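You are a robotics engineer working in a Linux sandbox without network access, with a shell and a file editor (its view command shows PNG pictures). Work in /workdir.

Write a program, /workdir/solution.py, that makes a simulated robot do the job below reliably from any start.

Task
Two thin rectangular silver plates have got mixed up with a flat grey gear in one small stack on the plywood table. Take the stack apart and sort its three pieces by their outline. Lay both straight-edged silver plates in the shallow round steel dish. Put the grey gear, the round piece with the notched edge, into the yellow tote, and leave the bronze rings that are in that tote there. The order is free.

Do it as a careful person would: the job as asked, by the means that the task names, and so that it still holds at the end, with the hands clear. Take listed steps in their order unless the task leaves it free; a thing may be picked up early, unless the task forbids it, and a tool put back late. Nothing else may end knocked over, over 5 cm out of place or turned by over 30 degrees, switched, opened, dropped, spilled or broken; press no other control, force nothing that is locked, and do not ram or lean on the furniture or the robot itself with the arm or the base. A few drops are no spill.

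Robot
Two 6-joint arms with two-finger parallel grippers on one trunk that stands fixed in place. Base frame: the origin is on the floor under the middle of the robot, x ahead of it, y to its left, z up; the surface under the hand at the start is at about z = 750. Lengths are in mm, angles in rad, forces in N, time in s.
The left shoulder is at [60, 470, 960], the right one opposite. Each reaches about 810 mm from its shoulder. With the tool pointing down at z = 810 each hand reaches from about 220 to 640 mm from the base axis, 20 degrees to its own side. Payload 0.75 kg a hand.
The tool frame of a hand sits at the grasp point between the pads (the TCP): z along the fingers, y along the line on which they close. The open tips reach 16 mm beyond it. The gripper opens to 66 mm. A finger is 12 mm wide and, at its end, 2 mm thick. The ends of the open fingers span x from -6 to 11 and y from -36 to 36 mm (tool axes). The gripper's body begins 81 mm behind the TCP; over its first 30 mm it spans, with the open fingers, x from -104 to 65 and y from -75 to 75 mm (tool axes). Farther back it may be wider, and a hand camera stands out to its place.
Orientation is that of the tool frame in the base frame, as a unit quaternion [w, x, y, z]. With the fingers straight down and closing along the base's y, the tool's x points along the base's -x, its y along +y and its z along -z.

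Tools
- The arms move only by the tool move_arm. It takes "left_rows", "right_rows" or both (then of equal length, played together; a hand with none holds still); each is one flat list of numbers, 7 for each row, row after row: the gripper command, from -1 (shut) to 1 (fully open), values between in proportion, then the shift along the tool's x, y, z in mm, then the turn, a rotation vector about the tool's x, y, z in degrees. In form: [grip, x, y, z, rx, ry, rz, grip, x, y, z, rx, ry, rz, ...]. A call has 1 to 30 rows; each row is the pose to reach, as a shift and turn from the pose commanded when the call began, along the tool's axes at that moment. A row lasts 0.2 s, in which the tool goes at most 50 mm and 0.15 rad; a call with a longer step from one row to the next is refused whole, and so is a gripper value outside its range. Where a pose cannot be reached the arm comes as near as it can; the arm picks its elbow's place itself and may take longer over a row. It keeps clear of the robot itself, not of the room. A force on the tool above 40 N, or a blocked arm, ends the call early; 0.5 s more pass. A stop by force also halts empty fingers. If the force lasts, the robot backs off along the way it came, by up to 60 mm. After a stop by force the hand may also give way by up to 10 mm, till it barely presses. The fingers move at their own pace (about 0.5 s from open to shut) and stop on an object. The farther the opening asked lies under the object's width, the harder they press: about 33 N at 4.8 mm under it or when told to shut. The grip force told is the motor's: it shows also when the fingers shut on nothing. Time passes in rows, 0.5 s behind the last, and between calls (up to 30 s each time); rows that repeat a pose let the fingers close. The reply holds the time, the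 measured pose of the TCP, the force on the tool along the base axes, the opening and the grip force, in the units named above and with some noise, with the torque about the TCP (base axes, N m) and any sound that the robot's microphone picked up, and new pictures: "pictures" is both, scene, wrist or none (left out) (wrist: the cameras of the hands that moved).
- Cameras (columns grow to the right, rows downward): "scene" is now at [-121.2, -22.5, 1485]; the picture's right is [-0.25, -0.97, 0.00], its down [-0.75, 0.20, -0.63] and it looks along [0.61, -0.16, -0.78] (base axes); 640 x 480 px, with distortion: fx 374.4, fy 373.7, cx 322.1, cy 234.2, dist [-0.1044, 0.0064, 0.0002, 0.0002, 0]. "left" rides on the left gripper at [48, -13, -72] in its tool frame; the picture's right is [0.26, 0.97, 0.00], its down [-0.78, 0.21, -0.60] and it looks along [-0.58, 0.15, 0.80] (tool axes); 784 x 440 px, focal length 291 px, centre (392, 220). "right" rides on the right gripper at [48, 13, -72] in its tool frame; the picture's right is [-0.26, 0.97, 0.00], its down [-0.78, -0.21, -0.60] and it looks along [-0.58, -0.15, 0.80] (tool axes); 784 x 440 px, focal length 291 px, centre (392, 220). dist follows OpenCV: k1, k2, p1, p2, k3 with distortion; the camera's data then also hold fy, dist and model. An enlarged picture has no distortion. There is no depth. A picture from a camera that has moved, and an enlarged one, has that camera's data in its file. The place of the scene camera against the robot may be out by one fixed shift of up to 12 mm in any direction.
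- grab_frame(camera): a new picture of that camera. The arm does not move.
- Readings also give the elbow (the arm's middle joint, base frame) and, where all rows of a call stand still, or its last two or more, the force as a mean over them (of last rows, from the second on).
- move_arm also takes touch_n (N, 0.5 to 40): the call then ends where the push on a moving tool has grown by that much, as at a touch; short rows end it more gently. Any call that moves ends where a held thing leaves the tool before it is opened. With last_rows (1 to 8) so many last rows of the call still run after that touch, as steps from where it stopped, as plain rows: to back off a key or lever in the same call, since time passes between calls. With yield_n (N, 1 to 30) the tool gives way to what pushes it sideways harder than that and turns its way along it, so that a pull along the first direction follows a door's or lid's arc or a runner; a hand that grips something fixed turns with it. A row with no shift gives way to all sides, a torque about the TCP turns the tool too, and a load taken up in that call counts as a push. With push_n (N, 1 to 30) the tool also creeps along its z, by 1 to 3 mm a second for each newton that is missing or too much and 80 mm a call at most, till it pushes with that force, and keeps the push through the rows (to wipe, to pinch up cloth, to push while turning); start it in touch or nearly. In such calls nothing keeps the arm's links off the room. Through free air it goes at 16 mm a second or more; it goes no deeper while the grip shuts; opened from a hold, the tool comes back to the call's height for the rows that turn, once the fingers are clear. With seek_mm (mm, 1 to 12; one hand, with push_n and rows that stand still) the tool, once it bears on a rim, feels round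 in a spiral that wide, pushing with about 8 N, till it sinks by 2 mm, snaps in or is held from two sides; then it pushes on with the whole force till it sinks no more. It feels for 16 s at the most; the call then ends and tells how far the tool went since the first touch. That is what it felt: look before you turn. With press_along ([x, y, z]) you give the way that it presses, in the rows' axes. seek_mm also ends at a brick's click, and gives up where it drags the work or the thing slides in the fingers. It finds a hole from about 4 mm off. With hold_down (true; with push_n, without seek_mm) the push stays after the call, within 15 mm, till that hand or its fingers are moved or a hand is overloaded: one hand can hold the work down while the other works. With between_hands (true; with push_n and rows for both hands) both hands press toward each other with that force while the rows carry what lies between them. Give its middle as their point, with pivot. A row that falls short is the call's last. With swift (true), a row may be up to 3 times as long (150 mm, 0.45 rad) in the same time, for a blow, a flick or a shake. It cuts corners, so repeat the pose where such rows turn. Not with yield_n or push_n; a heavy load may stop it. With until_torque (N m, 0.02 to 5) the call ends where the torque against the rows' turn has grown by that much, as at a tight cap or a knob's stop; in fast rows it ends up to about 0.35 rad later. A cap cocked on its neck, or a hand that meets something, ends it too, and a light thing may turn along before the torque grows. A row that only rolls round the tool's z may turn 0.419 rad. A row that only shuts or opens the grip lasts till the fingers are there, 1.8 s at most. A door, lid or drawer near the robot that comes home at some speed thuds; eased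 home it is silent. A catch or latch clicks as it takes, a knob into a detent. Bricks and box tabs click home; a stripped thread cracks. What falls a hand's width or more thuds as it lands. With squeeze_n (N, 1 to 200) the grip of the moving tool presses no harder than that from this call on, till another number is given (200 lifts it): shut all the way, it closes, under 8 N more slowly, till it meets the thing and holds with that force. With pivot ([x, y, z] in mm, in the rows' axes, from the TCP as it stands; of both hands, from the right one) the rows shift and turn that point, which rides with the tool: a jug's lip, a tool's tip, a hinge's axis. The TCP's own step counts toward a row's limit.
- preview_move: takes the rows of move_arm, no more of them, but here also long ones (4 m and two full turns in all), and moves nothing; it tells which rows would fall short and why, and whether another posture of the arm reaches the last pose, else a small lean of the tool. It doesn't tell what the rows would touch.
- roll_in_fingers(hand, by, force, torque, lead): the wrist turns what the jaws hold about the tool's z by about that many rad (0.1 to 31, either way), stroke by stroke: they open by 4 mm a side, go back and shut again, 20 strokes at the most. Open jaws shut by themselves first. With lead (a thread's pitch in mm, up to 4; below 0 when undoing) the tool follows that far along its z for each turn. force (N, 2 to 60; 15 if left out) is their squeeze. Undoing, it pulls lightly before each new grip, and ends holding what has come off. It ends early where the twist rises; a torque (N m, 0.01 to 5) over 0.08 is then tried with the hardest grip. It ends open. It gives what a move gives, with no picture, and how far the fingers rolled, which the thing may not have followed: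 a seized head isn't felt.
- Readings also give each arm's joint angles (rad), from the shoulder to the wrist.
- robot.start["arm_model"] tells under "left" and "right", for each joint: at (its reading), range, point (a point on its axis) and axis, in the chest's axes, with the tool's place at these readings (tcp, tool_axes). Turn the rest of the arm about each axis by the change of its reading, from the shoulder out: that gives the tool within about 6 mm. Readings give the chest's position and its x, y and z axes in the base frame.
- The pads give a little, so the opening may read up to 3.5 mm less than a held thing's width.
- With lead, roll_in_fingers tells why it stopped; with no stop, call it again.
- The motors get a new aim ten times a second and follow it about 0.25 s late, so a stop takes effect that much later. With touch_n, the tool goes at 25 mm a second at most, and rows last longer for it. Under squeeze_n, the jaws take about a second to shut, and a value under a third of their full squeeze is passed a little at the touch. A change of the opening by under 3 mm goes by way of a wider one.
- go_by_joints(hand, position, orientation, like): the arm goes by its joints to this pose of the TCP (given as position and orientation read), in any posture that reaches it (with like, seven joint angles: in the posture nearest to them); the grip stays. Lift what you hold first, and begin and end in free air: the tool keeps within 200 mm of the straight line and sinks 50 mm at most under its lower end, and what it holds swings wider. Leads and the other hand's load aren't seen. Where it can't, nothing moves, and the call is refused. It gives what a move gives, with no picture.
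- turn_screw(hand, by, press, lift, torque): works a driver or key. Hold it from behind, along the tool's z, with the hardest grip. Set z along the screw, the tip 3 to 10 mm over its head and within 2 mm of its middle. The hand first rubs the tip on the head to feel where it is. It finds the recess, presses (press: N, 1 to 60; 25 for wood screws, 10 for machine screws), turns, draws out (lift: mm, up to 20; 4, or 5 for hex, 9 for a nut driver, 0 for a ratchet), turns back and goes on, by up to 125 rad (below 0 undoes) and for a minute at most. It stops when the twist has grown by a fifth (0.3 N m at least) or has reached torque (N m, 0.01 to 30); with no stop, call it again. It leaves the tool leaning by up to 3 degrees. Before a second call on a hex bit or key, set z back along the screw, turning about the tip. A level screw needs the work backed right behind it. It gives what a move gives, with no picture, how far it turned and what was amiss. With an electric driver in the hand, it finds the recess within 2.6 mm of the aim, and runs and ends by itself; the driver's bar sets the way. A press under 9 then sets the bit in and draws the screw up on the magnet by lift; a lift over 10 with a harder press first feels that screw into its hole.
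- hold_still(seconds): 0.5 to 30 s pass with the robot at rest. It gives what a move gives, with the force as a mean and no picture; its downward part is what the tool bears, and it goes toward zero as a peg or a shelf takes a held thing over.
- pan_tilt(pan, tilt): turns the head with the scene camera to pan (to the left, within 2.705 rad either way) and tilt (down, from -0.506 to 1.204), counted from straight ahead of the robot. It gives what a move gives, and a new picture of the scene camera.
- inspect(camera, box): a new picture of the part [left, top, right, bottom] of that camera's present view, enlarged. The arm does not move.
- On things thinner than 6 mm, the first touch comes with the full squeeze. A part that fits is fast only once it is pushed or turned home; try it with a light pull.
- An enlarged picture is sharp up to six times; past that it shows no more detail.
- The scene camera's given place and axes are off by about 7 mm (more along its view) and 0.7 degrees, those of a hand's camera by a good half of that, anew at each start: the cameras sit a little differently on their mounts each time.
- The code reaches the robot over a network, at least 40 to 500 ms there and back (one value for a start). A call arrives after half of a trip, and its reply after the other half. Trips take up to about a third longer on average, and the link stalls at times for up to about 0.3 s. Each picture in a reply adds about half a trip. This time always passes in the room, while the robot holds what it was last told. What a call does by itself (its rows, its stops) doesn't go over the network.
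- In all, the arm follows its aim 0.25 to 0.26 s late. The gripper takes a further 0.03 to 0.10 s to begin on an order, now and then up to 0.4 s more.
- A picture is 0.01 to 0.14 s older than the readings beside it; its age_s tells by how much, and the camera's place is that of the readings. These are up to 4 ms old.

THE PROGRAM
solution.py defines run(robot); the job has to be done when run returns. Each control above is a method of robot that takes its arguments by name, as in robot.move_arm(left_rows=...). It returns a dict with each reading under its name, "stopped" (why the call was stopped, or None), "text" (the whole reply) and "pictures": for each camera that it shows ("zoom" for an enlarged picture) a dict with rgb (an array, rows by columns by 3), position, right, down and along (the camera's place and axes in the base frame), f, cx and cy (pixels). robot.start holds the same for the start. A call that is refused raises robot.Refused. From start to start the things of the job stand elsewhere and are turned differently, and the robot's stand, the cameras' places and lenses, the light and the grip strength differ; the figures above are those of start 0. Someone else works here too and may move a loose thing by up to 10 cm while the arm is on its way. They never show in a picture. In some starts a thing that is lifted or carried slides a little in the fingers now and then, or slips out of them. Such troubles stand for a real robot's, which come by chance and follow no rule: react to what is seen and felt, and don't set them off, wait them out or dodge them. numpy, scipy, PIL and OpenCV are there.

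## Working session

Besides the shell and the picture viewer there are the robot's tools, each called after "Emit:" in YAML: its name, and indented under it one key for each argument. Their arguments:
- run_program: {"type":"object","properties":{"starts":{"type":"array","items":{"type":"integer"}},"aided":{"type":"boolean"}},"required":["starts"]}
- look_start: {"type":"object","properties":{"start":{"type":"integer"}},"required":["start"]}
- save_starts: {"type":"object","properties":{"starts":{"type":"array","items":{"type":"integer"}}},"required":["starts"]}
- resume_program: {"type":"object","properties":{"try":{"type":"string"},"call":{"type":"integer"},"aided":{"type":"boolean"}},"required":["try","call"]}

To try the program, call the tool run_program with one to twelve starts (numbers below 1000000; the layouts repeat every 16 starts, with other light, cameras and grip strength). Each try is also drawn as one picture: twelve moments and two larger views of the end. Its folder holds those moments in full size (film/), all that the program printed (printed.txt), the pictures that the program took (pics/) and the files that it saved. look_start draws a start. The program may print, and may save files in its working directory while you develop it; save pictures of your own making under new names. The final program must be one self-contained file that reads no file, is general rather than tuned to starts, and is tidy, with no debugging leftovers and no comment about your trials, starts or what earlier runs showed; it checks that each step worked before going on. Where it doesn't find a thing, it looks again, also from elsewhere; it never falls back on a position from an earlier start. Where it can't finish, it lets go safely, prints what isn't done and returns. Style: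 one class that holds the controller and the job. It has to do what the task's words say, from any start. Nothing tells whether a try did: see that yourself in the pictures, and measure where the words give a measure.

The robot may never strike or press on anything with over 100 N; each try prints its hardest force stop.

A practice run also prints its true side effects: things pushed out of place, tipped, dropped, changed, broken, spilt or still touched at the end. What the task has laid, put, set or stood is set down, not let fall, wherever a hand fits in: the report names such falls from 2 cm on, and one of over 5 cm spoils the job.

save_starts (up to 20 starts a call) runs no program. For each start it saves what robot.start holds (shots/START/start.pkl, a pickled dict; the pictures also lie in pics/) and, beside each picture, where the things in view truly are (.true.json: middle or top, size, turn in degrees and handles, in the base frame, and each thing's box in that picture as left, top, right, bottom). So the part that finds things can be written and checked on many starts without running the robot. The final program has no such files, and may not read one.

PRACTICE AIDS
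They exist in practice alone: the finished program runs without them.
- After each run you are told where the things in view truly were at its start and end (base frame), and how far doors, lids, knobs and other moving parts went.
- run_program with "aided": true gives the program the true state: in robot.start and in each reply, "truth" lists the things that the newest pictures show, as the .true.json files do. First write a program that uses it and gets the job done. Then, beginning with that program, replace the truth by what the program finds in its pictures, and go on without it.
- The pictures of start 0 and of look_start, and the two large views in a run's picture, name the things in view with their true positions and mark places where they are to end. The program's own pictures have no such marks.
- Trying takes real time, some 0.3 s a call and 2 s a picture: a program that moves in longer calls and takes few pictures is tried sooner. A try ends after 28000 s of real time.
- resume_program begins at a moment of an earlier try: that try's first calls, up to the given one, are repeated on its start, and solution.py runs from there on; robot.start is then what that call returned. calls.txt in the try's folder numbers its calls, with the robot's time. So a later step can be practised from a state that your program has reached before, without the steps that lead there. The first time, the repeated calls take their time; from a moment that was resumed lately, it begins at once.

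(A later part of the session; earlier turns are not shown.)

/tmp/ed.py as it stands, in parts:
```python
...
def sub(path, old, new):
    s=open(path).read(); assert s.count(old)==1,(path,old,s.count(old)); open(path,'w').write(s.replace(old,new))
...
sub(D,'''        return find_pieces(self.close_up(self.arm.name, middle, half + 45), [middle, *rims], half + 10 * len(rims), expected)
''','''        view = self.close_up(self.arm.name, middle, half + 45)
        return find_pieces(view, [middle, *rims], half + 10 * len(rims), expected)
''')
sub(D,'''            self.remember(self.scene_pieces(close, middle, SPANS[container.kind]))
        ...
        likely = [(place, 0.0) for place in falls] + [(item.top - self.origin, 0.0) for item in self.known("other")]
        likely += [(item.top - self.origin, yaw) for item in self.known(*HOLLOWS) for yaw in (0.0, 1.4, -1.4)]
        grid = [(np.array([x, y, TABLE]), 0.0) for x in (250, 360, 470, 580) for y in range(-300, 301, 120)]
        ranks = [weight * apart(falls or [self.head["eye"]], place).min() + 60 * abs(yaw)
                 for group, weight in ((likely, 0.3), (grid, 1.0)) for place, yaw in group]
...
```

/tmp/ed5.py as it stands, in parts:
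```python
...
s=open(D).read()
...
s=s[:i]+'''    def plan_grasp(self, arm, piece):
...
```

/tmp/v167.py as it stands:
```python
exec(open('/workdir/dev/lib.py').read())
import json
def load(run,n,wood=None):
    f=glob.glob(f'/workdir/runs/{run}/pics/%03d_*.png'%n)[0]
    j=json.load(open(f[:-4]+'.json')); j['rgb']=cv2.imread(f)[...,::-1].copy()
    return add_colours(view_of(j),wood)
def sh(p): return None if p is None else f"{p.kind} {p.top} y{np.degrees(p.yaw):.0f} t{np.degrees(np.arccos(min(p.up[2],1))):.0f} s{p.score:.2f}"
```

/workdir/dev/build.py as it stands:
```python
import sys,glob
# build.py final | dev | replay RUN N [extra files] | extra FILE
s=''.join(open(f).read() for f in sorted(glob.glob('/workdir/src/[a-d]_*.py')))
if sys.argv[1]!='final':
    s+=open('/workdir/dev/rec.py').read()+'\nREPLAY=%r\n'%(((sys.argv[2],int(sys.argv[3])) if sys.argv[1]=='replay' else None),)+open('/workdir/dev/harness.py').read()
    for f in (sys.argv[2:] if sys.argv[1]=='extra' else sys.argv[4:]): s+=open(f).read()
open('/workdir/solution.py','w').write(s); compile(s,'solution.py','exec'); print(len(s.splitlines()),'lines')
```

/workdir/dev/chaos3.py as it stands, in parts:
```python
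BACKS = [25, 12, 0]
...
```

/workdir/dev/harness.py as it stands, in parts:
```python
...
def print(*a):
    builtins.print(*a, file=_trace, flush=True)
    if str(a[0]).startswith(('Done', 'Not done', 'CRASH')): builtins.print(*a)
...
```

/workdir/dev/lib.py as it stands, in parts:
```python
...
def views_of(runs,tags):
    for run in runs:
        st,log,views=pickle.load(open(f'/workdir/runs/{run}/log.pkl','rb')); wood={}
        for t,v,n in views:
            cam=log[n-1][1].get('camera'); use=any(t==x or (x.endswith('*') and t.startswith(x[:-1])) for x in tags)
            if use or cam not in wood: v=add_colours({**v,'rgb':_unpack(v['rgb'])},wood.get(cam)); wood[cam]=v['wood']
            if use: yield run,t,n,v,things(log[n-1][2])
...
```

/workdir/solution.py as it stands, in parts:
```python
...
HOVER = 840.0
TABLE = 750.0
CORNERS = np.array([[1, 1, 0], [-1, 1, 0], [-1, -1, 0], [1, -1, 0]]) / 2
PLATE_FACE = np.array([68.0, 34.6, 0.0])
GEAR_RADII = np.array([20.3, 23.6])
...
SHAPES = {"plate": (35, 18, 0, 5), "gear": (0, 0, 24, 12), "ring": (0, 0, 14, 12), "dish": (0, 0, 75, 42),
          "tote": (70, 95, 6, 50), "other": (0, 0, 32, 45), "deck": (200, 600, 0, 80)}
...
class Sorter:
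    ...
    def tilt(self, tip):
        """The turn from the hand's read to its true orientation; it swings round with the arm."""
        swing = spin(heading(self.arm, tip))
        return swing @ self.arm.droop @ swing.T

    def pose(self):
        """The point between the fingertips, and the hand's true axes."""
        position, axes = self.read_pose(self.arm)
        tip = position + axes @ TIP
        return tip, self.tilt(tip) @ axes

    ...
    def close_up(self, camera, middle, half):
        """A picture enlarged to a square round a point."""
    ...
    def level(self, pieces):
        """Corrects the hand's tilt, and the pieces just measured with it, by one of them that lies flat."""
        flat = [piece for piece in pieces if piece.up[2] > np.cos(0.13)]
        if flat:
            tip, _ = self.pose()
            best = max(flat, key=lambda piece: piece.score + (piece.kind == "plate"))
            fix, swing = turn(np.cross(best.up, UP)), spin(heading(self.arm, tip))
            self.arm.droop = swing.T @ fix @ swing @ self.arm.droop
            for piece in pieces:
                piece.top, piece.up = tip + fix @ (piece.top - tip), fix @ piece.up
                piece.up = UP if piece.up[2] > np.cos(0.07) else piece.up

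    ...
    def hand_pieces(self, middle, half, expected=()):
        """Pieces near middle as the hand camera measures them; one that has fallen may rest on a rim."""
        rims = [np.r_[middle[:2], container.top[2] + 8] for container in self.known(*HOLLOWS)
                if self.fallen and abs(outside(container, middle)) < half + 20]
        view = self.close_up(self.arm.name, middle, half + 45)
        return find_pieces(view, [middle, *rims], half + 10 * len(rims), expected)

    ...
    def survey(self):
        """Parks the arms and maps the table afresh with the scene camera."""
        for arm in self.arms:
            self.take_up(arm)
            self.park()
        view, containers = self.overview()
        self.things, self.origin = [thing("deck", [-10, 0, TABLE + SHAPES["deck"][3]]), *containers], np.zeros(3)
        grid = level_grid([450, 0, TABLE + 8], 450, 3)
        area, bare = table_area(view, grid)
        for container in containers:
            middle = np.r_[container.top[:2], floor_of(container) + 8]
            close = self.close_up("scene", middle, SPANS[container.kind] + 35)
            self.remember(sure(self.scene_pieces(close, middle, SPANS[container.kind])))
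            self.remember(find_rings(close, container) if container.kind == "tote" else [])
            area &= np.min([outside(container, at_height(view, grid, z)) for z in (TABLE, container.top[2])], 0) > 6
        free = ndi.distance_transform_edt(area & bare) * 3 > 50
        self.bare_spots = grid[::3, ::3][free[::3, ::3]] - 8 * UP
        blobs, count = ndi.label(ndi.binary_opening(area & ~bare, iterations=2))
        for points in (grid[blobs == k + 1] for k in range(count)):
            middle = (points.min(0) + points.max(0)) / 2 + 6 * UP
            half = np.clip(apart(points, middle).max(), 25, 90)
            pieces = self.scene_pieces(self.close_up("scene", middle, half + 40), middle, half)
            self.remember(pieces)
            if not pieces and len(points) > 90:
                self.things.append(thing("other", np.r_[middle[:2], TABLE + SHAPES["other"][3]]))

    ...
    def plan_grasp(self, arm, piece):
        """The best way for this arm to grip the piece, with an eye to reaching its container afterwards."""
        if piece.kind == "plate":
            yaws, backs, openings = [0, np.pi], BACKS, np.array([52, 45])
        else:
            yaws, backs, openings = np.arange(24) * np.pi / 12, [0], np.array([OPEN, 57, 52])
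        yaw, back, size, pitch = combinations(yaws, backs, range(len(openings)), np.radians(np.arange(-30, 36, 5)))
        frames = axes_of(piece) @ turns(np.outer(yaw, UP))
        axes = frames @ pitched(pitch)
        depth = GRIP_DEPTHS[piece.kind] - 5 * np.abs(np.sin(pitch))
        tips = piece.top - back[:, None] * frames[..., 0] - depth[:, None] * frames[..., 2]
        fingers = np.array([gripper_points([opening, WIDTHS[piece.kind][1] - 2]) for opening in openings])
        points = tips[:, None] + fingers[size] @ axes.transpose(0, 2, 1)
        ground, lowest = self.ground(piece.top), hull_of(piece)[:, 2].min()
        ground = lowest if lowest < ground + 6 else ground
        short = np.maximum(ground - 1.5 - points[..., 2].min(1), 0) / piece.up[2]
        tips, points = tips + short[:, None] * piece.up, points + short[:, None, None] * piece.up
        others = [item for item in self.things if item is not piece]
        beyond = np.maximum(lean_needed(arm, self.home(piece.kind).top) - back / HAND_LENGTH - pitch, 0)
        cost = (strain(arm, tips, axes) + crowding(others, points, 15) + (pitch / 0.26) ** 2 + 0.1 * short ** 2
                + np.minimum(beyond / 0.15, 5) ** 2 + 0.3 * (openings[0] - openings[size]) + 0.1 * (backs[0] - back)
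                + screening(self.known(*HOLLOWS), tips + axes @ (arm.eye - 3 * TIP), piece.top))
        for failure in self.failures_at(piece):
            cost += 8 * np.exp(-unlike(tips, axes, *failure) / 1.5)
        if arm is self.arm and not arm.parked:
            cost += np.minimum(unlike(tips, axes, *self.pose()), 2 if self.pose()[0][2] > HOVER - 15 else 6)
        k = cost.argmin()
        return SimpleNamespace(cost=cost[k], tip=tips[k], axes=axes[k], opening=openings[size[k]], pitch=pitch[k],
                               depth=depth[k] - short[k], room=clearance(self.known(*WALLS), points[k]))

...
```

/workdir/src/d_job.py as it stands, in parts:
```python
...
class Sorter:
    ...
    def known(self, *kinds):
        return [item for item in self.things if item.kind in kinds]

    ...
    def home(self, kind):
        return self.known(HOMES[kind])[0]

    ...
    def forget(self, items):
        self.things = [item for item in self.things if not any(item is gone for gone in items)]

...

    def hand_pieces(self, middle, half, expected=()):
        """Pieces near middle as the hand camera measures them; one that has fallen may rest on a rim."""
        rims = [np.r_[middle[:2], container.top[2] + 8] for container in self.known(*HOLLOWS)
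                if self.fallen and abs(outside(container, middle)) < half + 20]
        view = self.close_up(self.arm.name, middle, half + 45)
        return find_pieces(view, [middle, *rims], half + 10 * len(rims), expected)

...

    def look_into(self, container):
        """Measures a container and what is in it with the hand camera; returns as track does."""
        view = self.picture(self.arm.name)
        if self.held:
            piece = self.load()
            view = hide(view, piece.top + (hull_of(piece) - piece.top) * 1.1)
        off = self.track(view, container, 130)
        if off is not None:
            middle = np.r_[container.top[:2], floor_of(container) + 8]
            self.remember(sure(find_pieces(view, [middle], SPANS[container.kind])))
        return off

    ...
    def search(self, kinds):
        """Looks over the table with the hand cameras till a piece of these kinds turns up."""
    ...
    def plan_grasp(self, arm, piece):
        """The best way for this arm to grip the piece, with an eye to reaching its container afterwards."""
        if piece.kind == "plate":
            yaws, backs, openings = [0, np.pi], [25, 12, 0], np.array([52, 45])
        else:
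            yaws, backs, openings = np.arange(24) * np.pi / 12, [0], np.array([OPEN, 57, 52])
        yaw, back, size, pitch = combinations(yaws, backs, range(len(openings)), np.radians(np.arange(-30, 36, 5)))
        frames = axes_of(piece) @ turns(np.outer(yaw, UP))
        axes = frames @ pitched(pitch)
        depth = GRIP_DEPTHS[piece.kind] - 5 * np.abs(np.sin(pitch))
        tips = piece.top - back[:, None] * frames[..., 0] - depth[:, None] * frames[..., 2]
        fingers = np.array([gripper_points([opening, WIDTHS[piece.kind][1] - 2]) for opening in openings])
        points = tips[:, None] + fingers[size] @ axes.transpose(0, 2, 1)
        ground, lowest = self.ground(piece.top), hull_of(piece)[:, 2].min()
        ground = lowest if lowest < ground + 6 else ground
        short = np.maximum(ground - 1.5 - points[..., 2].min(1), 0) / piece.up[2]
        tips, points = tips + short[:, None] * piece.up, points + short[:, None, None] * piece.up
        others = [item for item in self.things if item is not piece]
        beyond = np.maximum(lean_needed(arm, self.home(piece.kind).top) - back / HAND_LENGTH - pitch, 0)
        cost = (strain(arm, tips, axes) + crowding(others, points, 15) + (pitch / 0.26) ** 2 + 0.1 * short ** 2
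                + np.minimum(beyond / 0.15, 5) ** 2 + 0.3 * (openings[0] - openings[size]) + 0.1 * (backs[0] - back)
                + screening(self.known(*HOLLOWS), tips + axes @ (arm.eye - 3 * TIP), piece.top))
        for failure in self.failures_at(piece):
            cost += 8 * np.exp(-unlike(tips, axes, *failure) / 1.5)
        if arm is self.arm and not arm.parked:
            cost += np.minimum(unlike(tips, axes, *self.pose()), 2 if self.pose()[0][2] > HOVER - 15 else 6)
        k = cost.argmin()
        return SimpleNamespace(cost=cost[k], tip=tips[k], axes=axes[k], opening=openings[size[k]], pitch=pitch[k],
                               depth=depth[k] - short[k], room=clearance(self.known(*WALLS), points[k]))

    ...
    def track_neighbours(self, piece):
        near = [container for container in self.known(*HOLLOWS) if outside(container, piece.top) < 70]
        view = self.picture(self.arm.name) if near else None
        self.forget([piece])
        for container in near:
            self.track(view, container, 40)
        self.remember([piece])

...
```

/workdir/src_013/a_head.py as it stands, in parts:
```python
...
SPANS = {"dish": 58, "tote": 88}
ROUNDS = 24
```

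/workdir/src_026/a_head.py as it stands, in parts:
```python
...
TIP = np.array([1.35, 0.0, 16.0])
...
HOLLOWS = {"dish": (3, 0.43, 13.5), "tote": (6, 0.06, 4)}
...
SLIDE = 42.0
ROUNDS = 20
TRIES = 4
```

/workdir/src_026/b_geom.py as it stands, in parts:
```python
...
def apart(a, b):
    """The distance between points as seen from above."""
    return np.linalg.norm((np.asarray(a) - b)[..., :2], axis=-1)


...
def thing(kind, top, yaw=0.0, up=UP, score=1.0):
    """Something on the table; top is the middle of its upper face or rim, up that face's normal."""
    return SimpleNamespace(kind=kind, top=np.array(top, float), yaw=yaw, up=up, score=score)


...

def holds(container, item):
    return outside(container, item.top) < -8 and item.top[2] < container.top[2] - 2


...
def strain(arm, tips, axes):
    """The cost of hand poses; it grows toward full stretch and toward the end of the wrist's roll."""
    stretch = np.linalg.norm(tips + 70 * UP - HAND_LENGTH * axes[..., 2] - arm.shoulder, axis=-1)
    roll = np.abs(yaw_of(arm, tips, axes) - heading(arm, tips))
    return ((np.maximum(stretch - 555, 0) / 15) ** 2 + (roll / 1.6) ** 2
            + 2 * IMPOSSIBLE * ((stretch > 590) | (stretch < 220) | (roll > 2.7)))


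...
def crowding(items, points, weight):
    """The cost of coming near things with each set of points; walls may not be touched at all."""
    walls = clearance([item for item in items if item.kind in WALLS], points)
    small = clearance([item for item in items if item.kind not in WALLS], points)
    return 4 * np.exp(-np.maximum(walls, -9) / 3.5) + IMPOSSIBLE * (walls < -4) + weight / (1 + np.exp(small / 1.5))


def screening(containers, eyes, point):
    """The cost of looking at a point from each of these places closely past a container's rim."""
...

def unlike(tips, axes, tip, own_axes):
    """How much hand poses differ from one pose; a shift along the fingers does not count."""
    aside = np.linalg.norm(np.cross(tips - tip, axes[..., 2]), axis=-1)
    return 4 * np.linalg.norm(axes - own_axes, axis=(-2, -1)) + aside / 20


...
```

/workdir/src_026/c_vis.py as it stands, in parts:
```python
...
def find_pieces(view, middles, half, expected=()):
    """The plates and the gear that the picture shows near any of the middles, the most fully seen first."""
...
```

```bash
cd /workdir && grep -a -B1 -A40 " search " runs/030_start163/trace.txt | grep -a "hand_pieces\|sight_piece\|plan_grasp\|calib" | sed 's/ all .*//; s/  */ /g; s/\[\[.*-> \[/-> [/' | cut -c1-170 | head -14; grep -a "sight_piece" runs/030_start163/trace.txt | sed -n 4,6p | sed 's/ all .*//; s/.*-> //' 
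cat > /tmp/a.py <<'E'
exec(open('/tmp/v167.py').read())
row=[]
for _,t,n,v,T in views_of(['030_start163'],['hand_pieces','look_into']):
    if 108<=n<=127:
        im=v['rgb'][...,::-1].copy(); im=cv2.convertScaleAbs(im,alpha=1.4); im[v['hidden'],2]+=40
        o=np.zeros((236,420,3),np.uint8); s=min(420/im.shape[1],236/im.shape[0]); im=cv2.resize(im,None,fx=s,fy=s,interpolation=cv2.INTER_AREA); o[:im.shape[0],:im.shape[1]]=im
        cv2.putText(o,str(n),(3,14),0,0.5,(0,255,255)); row.append(o)
row+=[row[0]*0]*(6-len(row))
cv2.imwrite('/tmp/m.png',np.vstack([np.hstack(row[:3]),np.hstack(row[3:6])]))
E
python3 /tmp/a.py
```

```text
 188.8 #108 hand_pieces -> [<gear [222.5 46. 762.8] y0 t3 s0.94>] 
 188.8 #108 plan_grasp [left, <gear [222.5 46. 762.8] y0 t3 s0.94>] -> <plan c9.3 [222.1 46. 754.7] y-150 t38 opening=66.00 pitch=0.61 room=10.80> 
 188.8 #108 plan_grasp [right, <gear [222.5 46. 762.8] y0 t3 s0.94>] -> <plan c4.8 [222.1 46. 753.9] y165 t28 opening=66.00 pitch=0.44 room=18.86> 
 194.9 #109 plan_grasp [right, <gear [218.6 50.9 762.8] y0 t3 s0.94>] -> <plan c5.0 [218.1 50.8 753.9] y165 t28 opening=66.00 pitch=0.44 room=14.89> 
 205.8 #112 hand_pieces -> [<gear [210.8 58.1 762.2] y0 t7 s0.63>] 
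 205.8 #112 sight_piece [<gear [218.6 50.9 762.8] y0 t3 s0.94>, True] -> <gear [208.9 47.7 761.8] y0 t0 s0.63> droop [-1.7 7.6 0. ]
 205.8 #112 plan_grasp [right, <gear [208.9 47.7 761.8] y0 t0 s0.63>] -> <plan c6.2 [208.9 47.7 752.9] y165 t25 opening=66.00 pitch=0.44 room=5.59> 
 210.2 #114 hand_pieces -> [<gear [206.9 57.6 752.6] y0 t4 s0.44>] 
 210.2 #114 sight_piece [<gear [208.9 47.7 761.8] y0 t0 s0.63>, False] -> <gear [207.9 54.9 751. ] y0 t0 s0.44> droop [-4. 10.5 -0.1]
 210.2 #114 plan_grasp [right, <gear [207.9 54.9 751. ] y0 t0 s0.44>] -> <plan c6.4 [207.9 54.9 742.1] y165 t25 opening=66.00 pitch=0.44 room=4.58> 
 213.8 #116 hand_pieces -> [<gear [217.3 52.8 765.7] y0 t8 s0.60>] 
 213.8 #116 sight_piece [<gear [207.9 54.9 751. ] y0 t0 s0.44>, False] -> <gear [217.3 52.8 765.7] y0 t8 s0.60> droop [-4. 10.5 -0.1]
 213.8 #116 plan_grasp [right, <gear [217.3 52.8 765.7] y0 t8 s0.60>] -> <plan c9.3 [217.3 51.6 756.9] y165 t24 opening=66.00 pitch=0.44 room=13.94> 
 254.7 #134 hand_pieces -> [<gear [547. -60.6 776.8] y0 t23 s0.92>] 
<gear [285.1  55.3 765.8] y0 t0 s0.91> droop [-0.  -0.7  0. ]
<gear [286.   55.5 767.3] y0 t0 s0.65> droop [-0.7  1.1  0. ]
<gear [285.8  54.8 767.7] y0 t0 s0.69> droop [-0.3  1.   0. ]
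```

View /tmp/m.png

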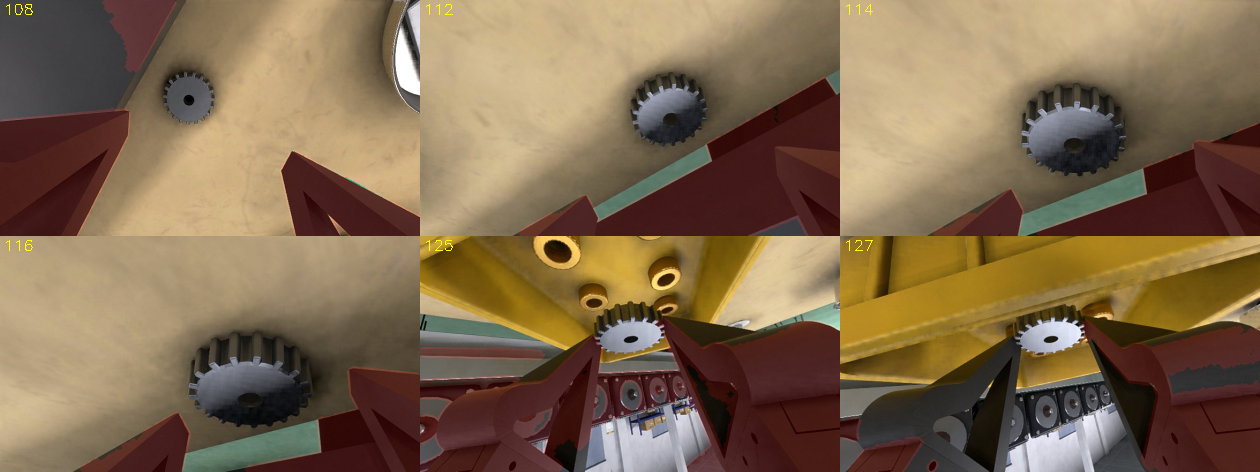

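```bash
cd /workdir && python3 - <<'E'
import glob,re,numpy as np
for pat in ('013','015','018','027','026','030'):
    v=[];step=[]
    for f in glob.glob(f'runs/{pat}_start*/trace.txt'):
        for m in re.finditer(r'sight_piece .*?-> <(\w+) \[[^\]]*\] y\S+ t\S+ s([\d.]+)> droop \[([^\]]*)\]',open(f,errors='ignore').read()):
            v.append((m[1]=='gear',float(m[2]),np.linalg.norm(np.array(m[3].split(),float))))
    v=np.array(v)
    print(pat,len(v),'plate droop',np.percentile(v[v[:,0]==0,2],[50,90,100]).round(1),'gear droop',np.percentile(v[v[:,0]==1,2],[50,90,100]).round(1),'gear score',np.percentile(v[v[:,0]==1,1],[0,5,25,50]).round(2))
E
cat > /tmp/a.py <<'E'
exec(open('/tmp/v167.py').read())
from multiprocessing import Pool
import re
cv2.setNumThreads(1)
def job(run):
    rows=[]
    tr=open(f'/workdir/runs/{run}/trace.txt',errors='ignore').read()
    calls={int(m[1]):(np.array(m[2].split(),float),float(m[3]),m[4]) for m in re.finditer(r'#(\d+) hand_pieces \[\[([^\]]*)\], ([\d.]+)(.*?) -> ',tr)}
    for _,t,n,v,T in views_of([run],['hand_pieces']):
        if n not in calls: continue
        mid,half,rest=calls[n]
        if mid[0]>265: continue
        m=re.search(r'<(\w+) \[([^\]]*)\] y(\S+)',rest); exp=[thing(m[1],np.array(m[2].split(),float),np.radians(float(m[3])))] if m else []
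        res=[find_pieces(w,[mid],half,exp) for w in (v,{**v,'hidden':np.zeros_like(v['hidden'])})]
        rows.append((run,n,res))
    return rows
runs=[os.path.basename(r) for p in ('030',) for r in sorted(glob.glob(f'/workdir/runs/{p}_start*')) if os.path.exists(r+'/log.pkl')]
with Pool(2) as p: rows=sum(p.map(job,runs),[])
print(len(rows))
for run,n,(a,b) in rows:
    if len(a)!=len(b) or any(np.linalg.norm(p.top-q.top)>0.7 or abs(p.score-q.score)>0.05 for p,q in zip(a,b)): print(run,n,[sh(p) for p in a],'|',[sh(p) for p in b])
E
time python3 /tmp/a.py | sed 's/  */ /g' | cut -c1-200
```

```text
013 115 plate droop [2.3 4.  4.5] gear droop [1.5 4.  4.4] gear score [0.6  0.66 0.74 0.84]
015 161 plate droop [2.1 3.3 4.6] gear droop [1.7 3.6 4. ] gear score [0.55 0.64 0.74 0.84]
018 126 plate droop [2.2 3.8 5.3] gear droop [1.6 3.7 4.4] gear score [0.69 0.72 0.8  0.84]
027 136 plate droop [2.1 3.5 4.2] gear droop [2.  3.6 4. ] gear score [0.54 0.6  0.73 0.8 ]
026 196 plate droop [2.6 4.5 8.2] gear droop [3.1 4.2 4.8] gear score [0.46 0.57 0.71 0.82]
030 100 plate droop [2.3 3.9 5.6] gear droop [ 1.9  4.1 11.2] gear score [0.44 0.61 0.75 0.88]
41
030_start157 125 [] | ['gear [190.1 -14.2 756.3] y0 t16 s0.44']
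030_start158 135 ['gear [221.6 0.5 762.6] y0 t0 s0.72'] | ['gear [221.5 0.5 762.5] y0 t1 s0.93']
030_start171 128 ['gear [191.4 3.7 770.8] y0 t2 s0.36'] | ['gear [191.5 1.6 767.1] y0 t5 s0.81']
real	0m21.080s
user	0m37.735s
sys	0m0.170s
```

```bash
cd /workdir && python3 - <<'E'
exec(open('/tmp/ed.py').read().split("sub(A,")[0])
sub(D,'''        flat = [piece for piece in pieces if piece.up[2] > np.cos(0.13)]
        if flat:
            tip, _ = self.pose()
''','''        tip, _ = self.pose()
        flat = [piece for piece in pieces if min(piece.up[2], (piece.up @ self.tilt(tip))[2]) > np.cos(0.125)]
        if flat:
''')
sub(D,'''        """Pieces near middle as the hand camera measures them; one that has fallen may rest on a rim."""
''','''        """Pieces near middle as the hand camera measures them.

        One that has fallen may rest on a rim, and one in the deck's shadow is as dark as the fingers.
        """
''')
sub(D,'''        view = self.close_up(self.arm.name, middle, half + 45)
''','''        view = self.close_up(self.arm.name, middle, half + 45)
        view["hidden"] &= middle[0] > DECK_EDGE + 65
''')
sub(D,'''for yaw in (0.0, 1.4, -1.4)]
''','''for yaw in (0.0, 1.4, -1.4)]
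        likely += [(np.array([DECK_EDGE + 25, y, TABLE]), 0.0) for y in range(-160, 161, 80)]
''')
sub(D,'''        self.things, self.origin = [thing("deck", [-10, 0, TABLE + SHAPES["deck"][3]]), *containers], np.zeros(3)
''','''        deck = thing("deck", [DECK_EDGE - SHAPES["deck"][0], 0, TABLE + SHAPES["deck"][3]])
        self.things, self.origin = [deck, *containers], np.zeros(3)
''')
sub(A,'''TABLE = 750.0
''','''TABLE = 750.0
DECK_EDGE = 190.0
''')
E
cat > dev/b3.sh <<'E'
cd /workdir; python3 dev/build.py extra dev/chaos3.py && python3 - <<'F'
s=open('/workdir/solution.py').read(); old="[0, np.pi], [25, 12, 0], np"; assert s.count(old)==1
open('/workdir/solution.py','w').write(s.replace(old,"[0, np.pi], BACKS, np"))
F
E
bash dev/b3.sh; awk 'length>120' src/*.py
```

```text
1461 lines
```

Emit:
run_program:
  starts: [171,157,163,152,161,165]
  aided: true

```text
start 171: the program ran to its end; ended at 297 s after 144 calls; force stops 0; side effects: none; picture: runs/031_start171/film.png
truly, at the start (base frame, mm): lot plate middle [290.0, 0.0, 769.0], turned 0.0 degrees; steel parts dish middle [393.0, 171.0, 771.0], turned 58.0 degrees; spur gear middle [290.0, 0.0, 761.0], turned 0.0 degrees; odd parts tote middle [402.0, -192.0, 775.0], turned 98.0 degrees; lot plate middle [290.0, 0.0, 752.0], turned 0.0 degrees; bronze bush middle [344.0, -169.0, 760.0], turned 83.0 degrees; bronze bush middle [398.0, -157.0, 760.0], turned 92.0 degrees; bronze bush middle [349.0, -230.0, 760.0], turned 121.0 degrees; bronze bush middle [452.0, -150.0, 760.0], turned 84.0 degrees; bronze bush middle [407.0, -226.0, 760.0], turned 75.0 degrees; bronze bush middle [463.0, -213.0, 760.0], turned 118.0 degrees; coil bobbin middle [550.0, 230.0, 768.0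], turned 0.0 degrees
truly, at the end (base frame, mm): lot plate middle [381.0, 147.0, 766.0], turned -27.0 degrees; steel parts dish middle [393.0, 170.0, 771.0], turned 58.0 degrees; spur gear middle [433.0, -185.0, 760.0], turned 101.0 degrees; odd parts tote middle [402.0, -192.0, 775.0], turned 97.0 degrees; lot plate middle [400.0, 188.0, 766.0], turned -26.0 degrees; bronze bush middle [350.0, -230.0, 760.0], turned 121.0 degrees; bronze bush middle [407.0, -226.0, 760.0], turned 75.0 degrees; bronze bush middle [344.0, -169.0, 760.0], turned 83.0 degrees; bronze bush middle [464.0, -213.0, 760.0], turned 118.0 degrees; bronze bush middle [398.0, -157.0, 760.0], turned 92.0 degrees; bronze bush middle [452.0, -150.0, 760.0], turned 84.0 degrees
Done: all three pieces are sorted.

start 157: the program ran to its end; ended at 235 s after 136 calls; force stops 0; side effects: none; picture: runs/031_start157/film.png
truly, at the start (base frame, mm): lot plate middle [290.0, -50.0, 769.0], turned 0.0 degrees; steel parts dish middle [371.0, 108.0, 771.0], turned 90.0 degrees; spur gear middle [290.0, -50.0, 761.0], turned 0.0 degrees; odd parts tote middle [519.0, -139.0, 775.0], turned 110.0 degrees; lot plate middle [290.0, -50.0, 752.0], turned 0.0 degrees; coil bobbin middle [550.0, 180.0, 768.0], turned 0.0 degrees; bronze bush middle [457.0, -129.0, 760.0], turned 95.0 degrees; bronze bush middle [476.0, -187.0, 760.0], turned 134.0 degrees; bronze bush middle [507.0, -106.0, 760.0], turned 104.0 degrees; bronze bush middle [531.0, -172.0, 760.0], turned 87.0 degrees; bronze bush middle [559.0, -87.0, 760.0], turned 97.0 degrees; bronze bush middle [584.0, -147.0, 760.0], turned 130.0 degrees
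truly, at the end (base frame, mm): lot plate middle [363.0, 88.0, 766.0], turned -15.0 degrees; steel parts dish middle [371.0, 108.0, 771.0], turned 90.0 degrees; spur gear middle [496.0, -148.0, 760.0], turned 28.0 degrees; odd parts tote middle [519.0, -139.0, 775.0], turned 110.0 degrees; lot plate middle [378.0, 129.0, 766.0], turned 160.0 degrees; bronze bush middle [476.0, -187.0, 760.0], turned 134.0 degrees
Done: all three pieces are sorted.

start 163: the program ran to its end; ended at 651 s after 286 calls; force stops 0; side effects: spur gear was let fall 5 cm into its place; picture: runs/031_start163/film.png
truly, at the start (base frame, mm): lot plate middle [290.0, 50.0, 769.0], turned 0.0 degrees; steel parts dish middle [353.0, 234.0, 771.0], turned -40.0 degrees; spur gear middle [290.0, 50.0, 761.0], turned 0.0 degrees; odd parts tote middle [560.0, -20.0, 775.0], turned 144.0 degrees; lot plate middle [290.0, 50.0, 752.0], turned 0.0 degrees; bronze bush middle [503.0, -47.0, 760.0], turned 129.0 degrees; coil bobbin middle [550.0, 280.0, 768.0], turned 0.0 degrees; bronze bush middle [531.0, 1.0, 760.0], turned 139.0 degrees; bronze bush middle [551.0, -84.0, 760.0], turned 168.0 degrees; bronze bush middle [563.0, 45.0, 760.0], turned 131.0 degrees; bronze bush middle [588.0, -40.0, 760.0], turned 121.0 degrees; bronze bush middle [618.0, 10.0, 760.0], turned 164.0 degrees
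truly, at the end (base frame, mm): lot plate middle [349.0, 210.0, 766.0], turned -15.0 degrees; steel parts dish middle [353.0, 234.0, 771.0], turned -39.0 degrees; spur gear middle [456.0, 39.0, 772.0], turned -33.0 degrees; odd parts tote middle [560.0, -20.0, 775.0], turned 144.0 degrees; lot plate middle [360.0, 255.0, 766.0], turned 166.0 degrees; coil bobbin middle [550.0, 280.0, 768.0], turned 0.0 degrees
Not done: 1 gear not seen laid in the tote

start 152: the program ran to its end; ended at 604 s after 283 calls; force stops 0; side effects: none; picture: runs/031_start152/film.png
truly, at the start (base frame, mm): lot plate middle [290.0, 50.0, 769.0], turned 0.0 degrees; steel parts dish middle [415.0, 164.0, 771.0], turned 85.0 degrees; spur gear middle [290.0, 50.0, 761.0], turned 0.0 degrees; odd parts tote middle [565.0, -97.0, 775.0], turned -46.0 degrees; lot plate middle [290.0, 50.0, 752.0], turned 0.0 degrees; coil bobbin middle [550.0, 280.0, 768.0], turned 0.0 degrees; bronze bush middle [503.0, -116.0, 760.0], turned -26.0 degrees; bronze bush middle [541.0, -72.0, 760.0], turned -69.0 degrees; bronze bush middle [585.0, -35.0, 760.0], turned -23.0 degrees; bronze bush middle [549.0, -160.0, 760.0], turned -60.0 degrees; bronze bush middle [589.0, -123.0, 760.0], turned -52.0 degrees
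truly, at the end (base frame, mm): lot plate middle [420.0, 187.0, 766.0], turned -14.0 degrees; steel parts dish middle [415.0, 164.0, 771.0], turned 86.0 degrees; spur gear middle [232.0, 51.0, 756.0], turned -12.0 degrees; odd parts tote middle [565.0, -97.0, 775.0], turned -46.0 degrees; lot plate middle [409.0, 140.0, 766.0], turned -11.0 degrees; coil bobbin middle [550.0, 280.0, 768.0], turned 0.0 degrees
Not done: 1 gear not seen laid in the tote

start 161: the program ran to its end; ended at 307 s after 159 calls; force stops 0; side effects: none; picture: runs/031_start161/film.png
truly, at the start (base frame, mm): lot plate middle [290.0, 50.0, 769.0], turned 0.0 degrees; steel parts dish middle [407.0, 230.0, 771.0], turned 22.0 degrees; spur gear middle [290.0, 50.0, 761.0], turned 0.0 degrees; odd parts tote middle [430.0, -169.0, 775.0], turned 13.0 degrees; lot plate middle [290.0, 50.0, 752.0], turned 0.0 degrees; bronze bush middle [388.0, -120.0, 760.0], turned 36.0 degrees; bronze bush middle [396.0, -177.0, 760.0], turned -10.0 degrees; bronze bush middle [448.0, -109.0, 760.0], turned -2.0 degrees; bronze bush middle [465.0, -161.0, 760.0], turned 7.0 degrees; bronze bush middle [414.0, -232.0, 760.0], turned 33.0 degrees; bronze bush middle [476.0, -215.0, 760.0], turned 0.0 degrees; coil bobbin middle [550.0, 280.0, 768.0], turned 0.0 degrees
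truly, at the end (base frame, mm): lot plate middle [404.0, 203.0, 766.0], turned -13.0 degrees; steel parts dish middle [407.0, 230.0, 771.0], turned 23.0 degrees; spur gear middle [424.0, -146.0, 760.0], turned 17.0 degrees; odd parts tote middle [430.0, -169.0, 775.0], turned 13.0 degrees; lot plate middle [412.0, 248.0, 766.0], turned -16.0 degrees; bronze bush middle [414.0, -232.0, 760.0], turned 33.0 degrees; bronze bush middle [396.0, -177.0, 760.0], turned -10.0 degrees; bronze bush middle [476.0, -215.0, 760.0], turned 0.0 degrees; coil bobbin middle [550.0, 280.0, 768.0], turned 0.0 degrees; bronze bush middle [388.0, -120.0, 760.0], turned 36.0 degrees; bronze bush middle [465.0, -161.0, 760.0], turned 7.0 degrees
Done: all three pieces are sorted.

start 165: the program ran to its end; ended at 441 s after 214 calls; force stops 0; side effects: none; picture: runs/031_start165/film.png
truly, at the start (base frame, mm): lot plate middle [290.0, 50.0, 769.0], turned 0.0 degrees; steel parts dish middle [460.0, 137.0, 771.0], turned -105.0 degrees; spur gear middle [290.0, 50.0, 761.0], turned 0.0 degrees; odd parts tote middle [566.0, -89.0, 775.0], turned -54.0 degrees; lot plate middle [290.0, 50.0, 752.0], turned 0.0 degrees; coil bobbin middle [550.0, 280.0, 768.0], turned 0.0 degrees; bronze bush middle [502.0, -100.0, 760.0], turned -34.0 degrees; bronze bush middle [545.0, -61.0, 760.0], turned -77.0 degrees; bronze bush middle [542.0, -150.0, 760.0], turned -67.0 degrees; bronze bush middle [594.0, -31.0, 760.0], turned -30.0 degrees; bronze bush middle [587.0, -118.0, 760.0], turned -60.0 degrees
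truly, at the end (base frame, mm): lot plate middle [453.0, 113.0, 766.0], turned -10.0 degrees; steel parts dish middle [459.0, 137.0, 771.0], turned -104.0 degrees; spur gear middle [540.0, -106.0, 760.0], turned -122.0 degrees; odd parts tote middle [566.0, -89.0, 775.0], turned -54.0 degrees; lot plate middle [465.0, 156.0, 766.0], turned 166.0 degrees; coil bobbin middle [550.0, 280.0, 768.0], turned 0.0 degrees
Done: all three pieces are sorted.
```

```bash
cd /workdir && for r in 152 163 165; do echo "== $r"; grep -a -A2000 "SHIFTED gear" runs/031_start$r/trace.txt | grep -a "SHIFTED\|Trying\| search \|slide_clear\|sight_piece.*gear \[[^]]*\] y[^>]*>, \|look_into \[<tote\|put_on" | sed 's/ all .*//; s/  */ /g; s/sight_piece \[.*\(True\|False\)\] ->/\1/; s/look_into \[[^>]*>\]/into/; s/ y0//' | cut -c1-110 | head -24; done
```

```text
== 152
SHIFTED gear [210.5 36.1 762. ]
 112.4 #72 True <plate [304.5 -7.5 753.8] y-2 t0 s1.00> droop [ 0.9 -0.7 -0. ]
 115.7 #74 False <plate [305.5 -7.5 754.3] y-1 t0 s1.00> droop [ 0.9 -0.8 -0. ]
 117.7 #76 False <plate [305.8 -7.4 754.2] y-1 t0 s1.00> droop [ 0.8 -0.8 0. ]
Trying again: the gear is not where it was
Trying again: the gear is not where it was
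 218.5 #127 True <gear [227.4 30.8 762.4] t0 s0.72> droop [-1.9 -3.8 0.1]
 222.4 #129 False <gear [223.3 30.9 761.5] t0 s0.84> droop [-0.7 -3. 0. ]
 238.4 #137 slide_clear [<gear [223.3 30.9 761.5] t0 s0.84>] -> None 
 255.0 #147 search [[gear]] -> None 
 265.7 #150 True <gear [233.6 30.7 761.3] t0 s1.00> droop [ 0.5 -2.9 0. ]
 281.1 #158 slide_clear [<gear [233.6 30.7 761.3] t0 s1.00>] -> None 
 304.1 #169 True <gear [241.5 31.6 761.8] t0 s0.75> droop [-1. -1.6 0.1]
 307.7 #171 False <gear [241.8 32.5 761.3] t0 s0.66> droop [-1.7 -1.7 0.1]
 310.6 #173 False <gear [241.5 33.1 761.6] t0 s0.76> droop [-1.1 -1.6 0.1]
Trying again: the gear slipped out of the fingers
 599.3 #282 search [[gear]] -> None 
== 163
SHIFTED gear [218.4 56. 762. ]
 221.3 #127 search [[gear]] -> None 
Trying again: the gear is not where it was
 260.3 #141 search [[gear]] -> None 
 277.6 #145 True <gear [227.8 62.4 765.4] t7 s0.56> droop [-5.8 -3.2 -0.1]
Trying again: the gear is not where it was
 311.5 #159 True <gear [213.9 142.5 760.5] t0 s0.52> droop [-1.7 -2.3 -0. ]
Trying again: the gear is not where it was
 347.7 #173 True <gear [217.2 145. 762.6] t0 s0.43> droop [-1.1 -0.5 -0. ]
 351.6 #175 False <gear [215.2 146.1 760.3] t0 s0.53> droop [ 0. -0.7 -0. ]
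 354.4 #177 False <gear [214.7 145.1 761.4] t0 s0.50> droop [-2.1 -1.5 -0. ]
Trying again: the gear slipped out of the fingers
 646.5 #285 search [[gear]] -> None 
== 165
```

```bash
cd /workdir && for r in 152 163; do grep -a -B3 "Trying again: the gear is not" runs/031_start$r/trace.txt | grep -a "hand_pieces\| move " | sed 's/  */ /g; s/ F .*//' | cut -c1-130; done; grep -a "Trying\|search\|slide" runs/031_start165/trace.txt | cut -c1-80
cat > /tmp/a.py <<'E'
exec(open('/tmp/v167.py').read())
import re
row=[]
for run in ('031_start152','031_start163'):
    L=open(f'/workdir/runs/{run}/trace.txt',errors='ignore').read().split('\n')
    ns=[int(re.search(r'#(\d+)',L[i-1])[1]) for i,l in enumerate(L) if l.startswith('Trying again: the gear is not')]
    for _,t,n,v,T in views_of([run],['hand_pieces']):
        if n in ns:
            im=cv2.convertScaleAbs(v['rgb'][...,::-1].copy(),alpha=1.4)
            o=np.zeros((236,420,3),np.uint8); s=min(420/im.shape[1],236/im.shape[0]); im=cv2.resize(im,None,fx=s,fy=s,interpolation=cv2.INTER_AREA); o[:im.shape[0],:im.shape[1]]=im
            cv2.putText(o,run[-3:]+' '+str(n)+str([x['centre'] for x in T if x['name']=='spur gear']),(3,14),0,0.5,(0,0,255)); row.append(o)
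row+=[row[0]*0]*(6-len(row))
cv2.imwrite('/tmp/m.png',np.vstack([np.hstack(row[:3]),np.hstack(row[3:6])]))
E
python3 /tmp/a.py
```

```text
 169.8 #105 move [[244. 26.8 840. ], A, 30] -> None err [ 5.4 1.4 23.1]
 169.8 #106 hand_pieces [[221.8 32.7 764. ], 45, [<gear [221.8 32.7 764. ] y0 t0 s0.43>]] -> [] 
 196.6 #116 move [[236.4 36.6 840. ], A, 30] -> None err [ 0.6 0.8 16.8]
 196.6 #117 hand_pieces [[221.8 32.7 764. ], 45, [<gear [221.8 32.7 764. ] y0 t0 s0.43>]] -> [] 
 238.6 #130 move [[260.7 41. 840. ], A, 30] -> None err [ 2.9 -4.2 13.5]
 238.6 #131 hand_pieces [[218.8 51.9 760.3], 45, [<gear [218.8 51.9 760.3] y0 t1 s0.96>]] -> [] 
 281.9 #146 move [[246.2 48.1 793.6], A, 8] -> None err [-2.3 -5.1 5.8]
 281.9 #147 hand_pieces [[227.8 62.4 765.4], 20, [<gear [227.8 62.4 765.4] y0 t7 s0.56>]] -> [] 
 315.6 #160 move [[234.7 148. 789.3], A, 8] -> None err [-0.9 0.5 -0.8]
 315.6 #161 hand_pieces [[213.9 142.5 760.5], 20, [<gear [213.9 142.5 760.5] y0 t0 s0.52>]] -> [] 
Trying again: the gear slipped out of the fingers
Trying again: the gear slipped out of the fingers
Trying again: the plate slipped out of the fingers
```

View /tmp/m.png

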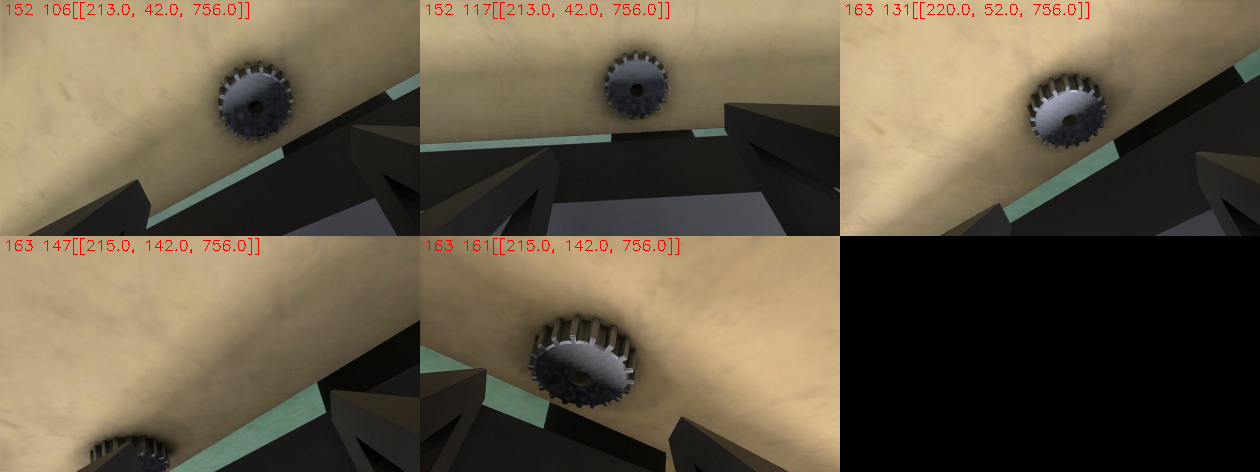

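```bash
cd /workdir && python3 - <<'E'
exec(open('/tmp/ed.py').read().split("sub(A,")[0])
sub(D,'''        view["hidden"] &= middle[0] > DECK_EDGE + 65
''','''        view["hidden"] &= not near_deck(middle)
''')
sub(B,'''def holds(container, item):''','''def near_deck(point):
    return point[0] < DECK_EDGE + 65


def holds(container, item):''')
sub(D,'''        cost = (strain(arm, tips, axes) + crowding(others, points, 15)''','''        eyes = tips + axes @ (arm.eye - 3 * TIP)
        cost = (strain(arm, tips, axes) + crowding(others, points, 15)''')
sub(D,'''                + screening(self.known(*HOLLOWS), tips + axes @ (arm.eye - 3 * TIP), piece.top))
''','''                + screening(self.known(*HOLLOWS), eyes, piece.top) + mirroring(piece, eyes))
''')
sub(B,'''def unlike(tips,''','''def mirroring(piece, eyes):
    """The cost of looking at a piece from each of these places; the gear is unclear where it mirrors the deck."""
    return np.clip(0.8 * (eyes[:, 0] - piece.top[0]), 0, 40) * (piece.kind == "gear" and near_deck(piece.top))


def unlike(tips,''')
sub(D,'''        self.forget([piece])
        place = piece.top - self.home(piece.kind).top
''','''        self.forget([piece])
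        self.failures = [failure for failure in self.failures if apart(failure[0] + self.origin, piece.top) > 45]
        place = piece.top - self.home(piece.kind).top
''')
sub(A,'ROUNDS = 20\nTRIES = 4','ROUNDS = 24\nTRIES = 5')
E
bash dev/b3.sh; awk 'length>120' src/*.py
```

```text
1472 lines
```

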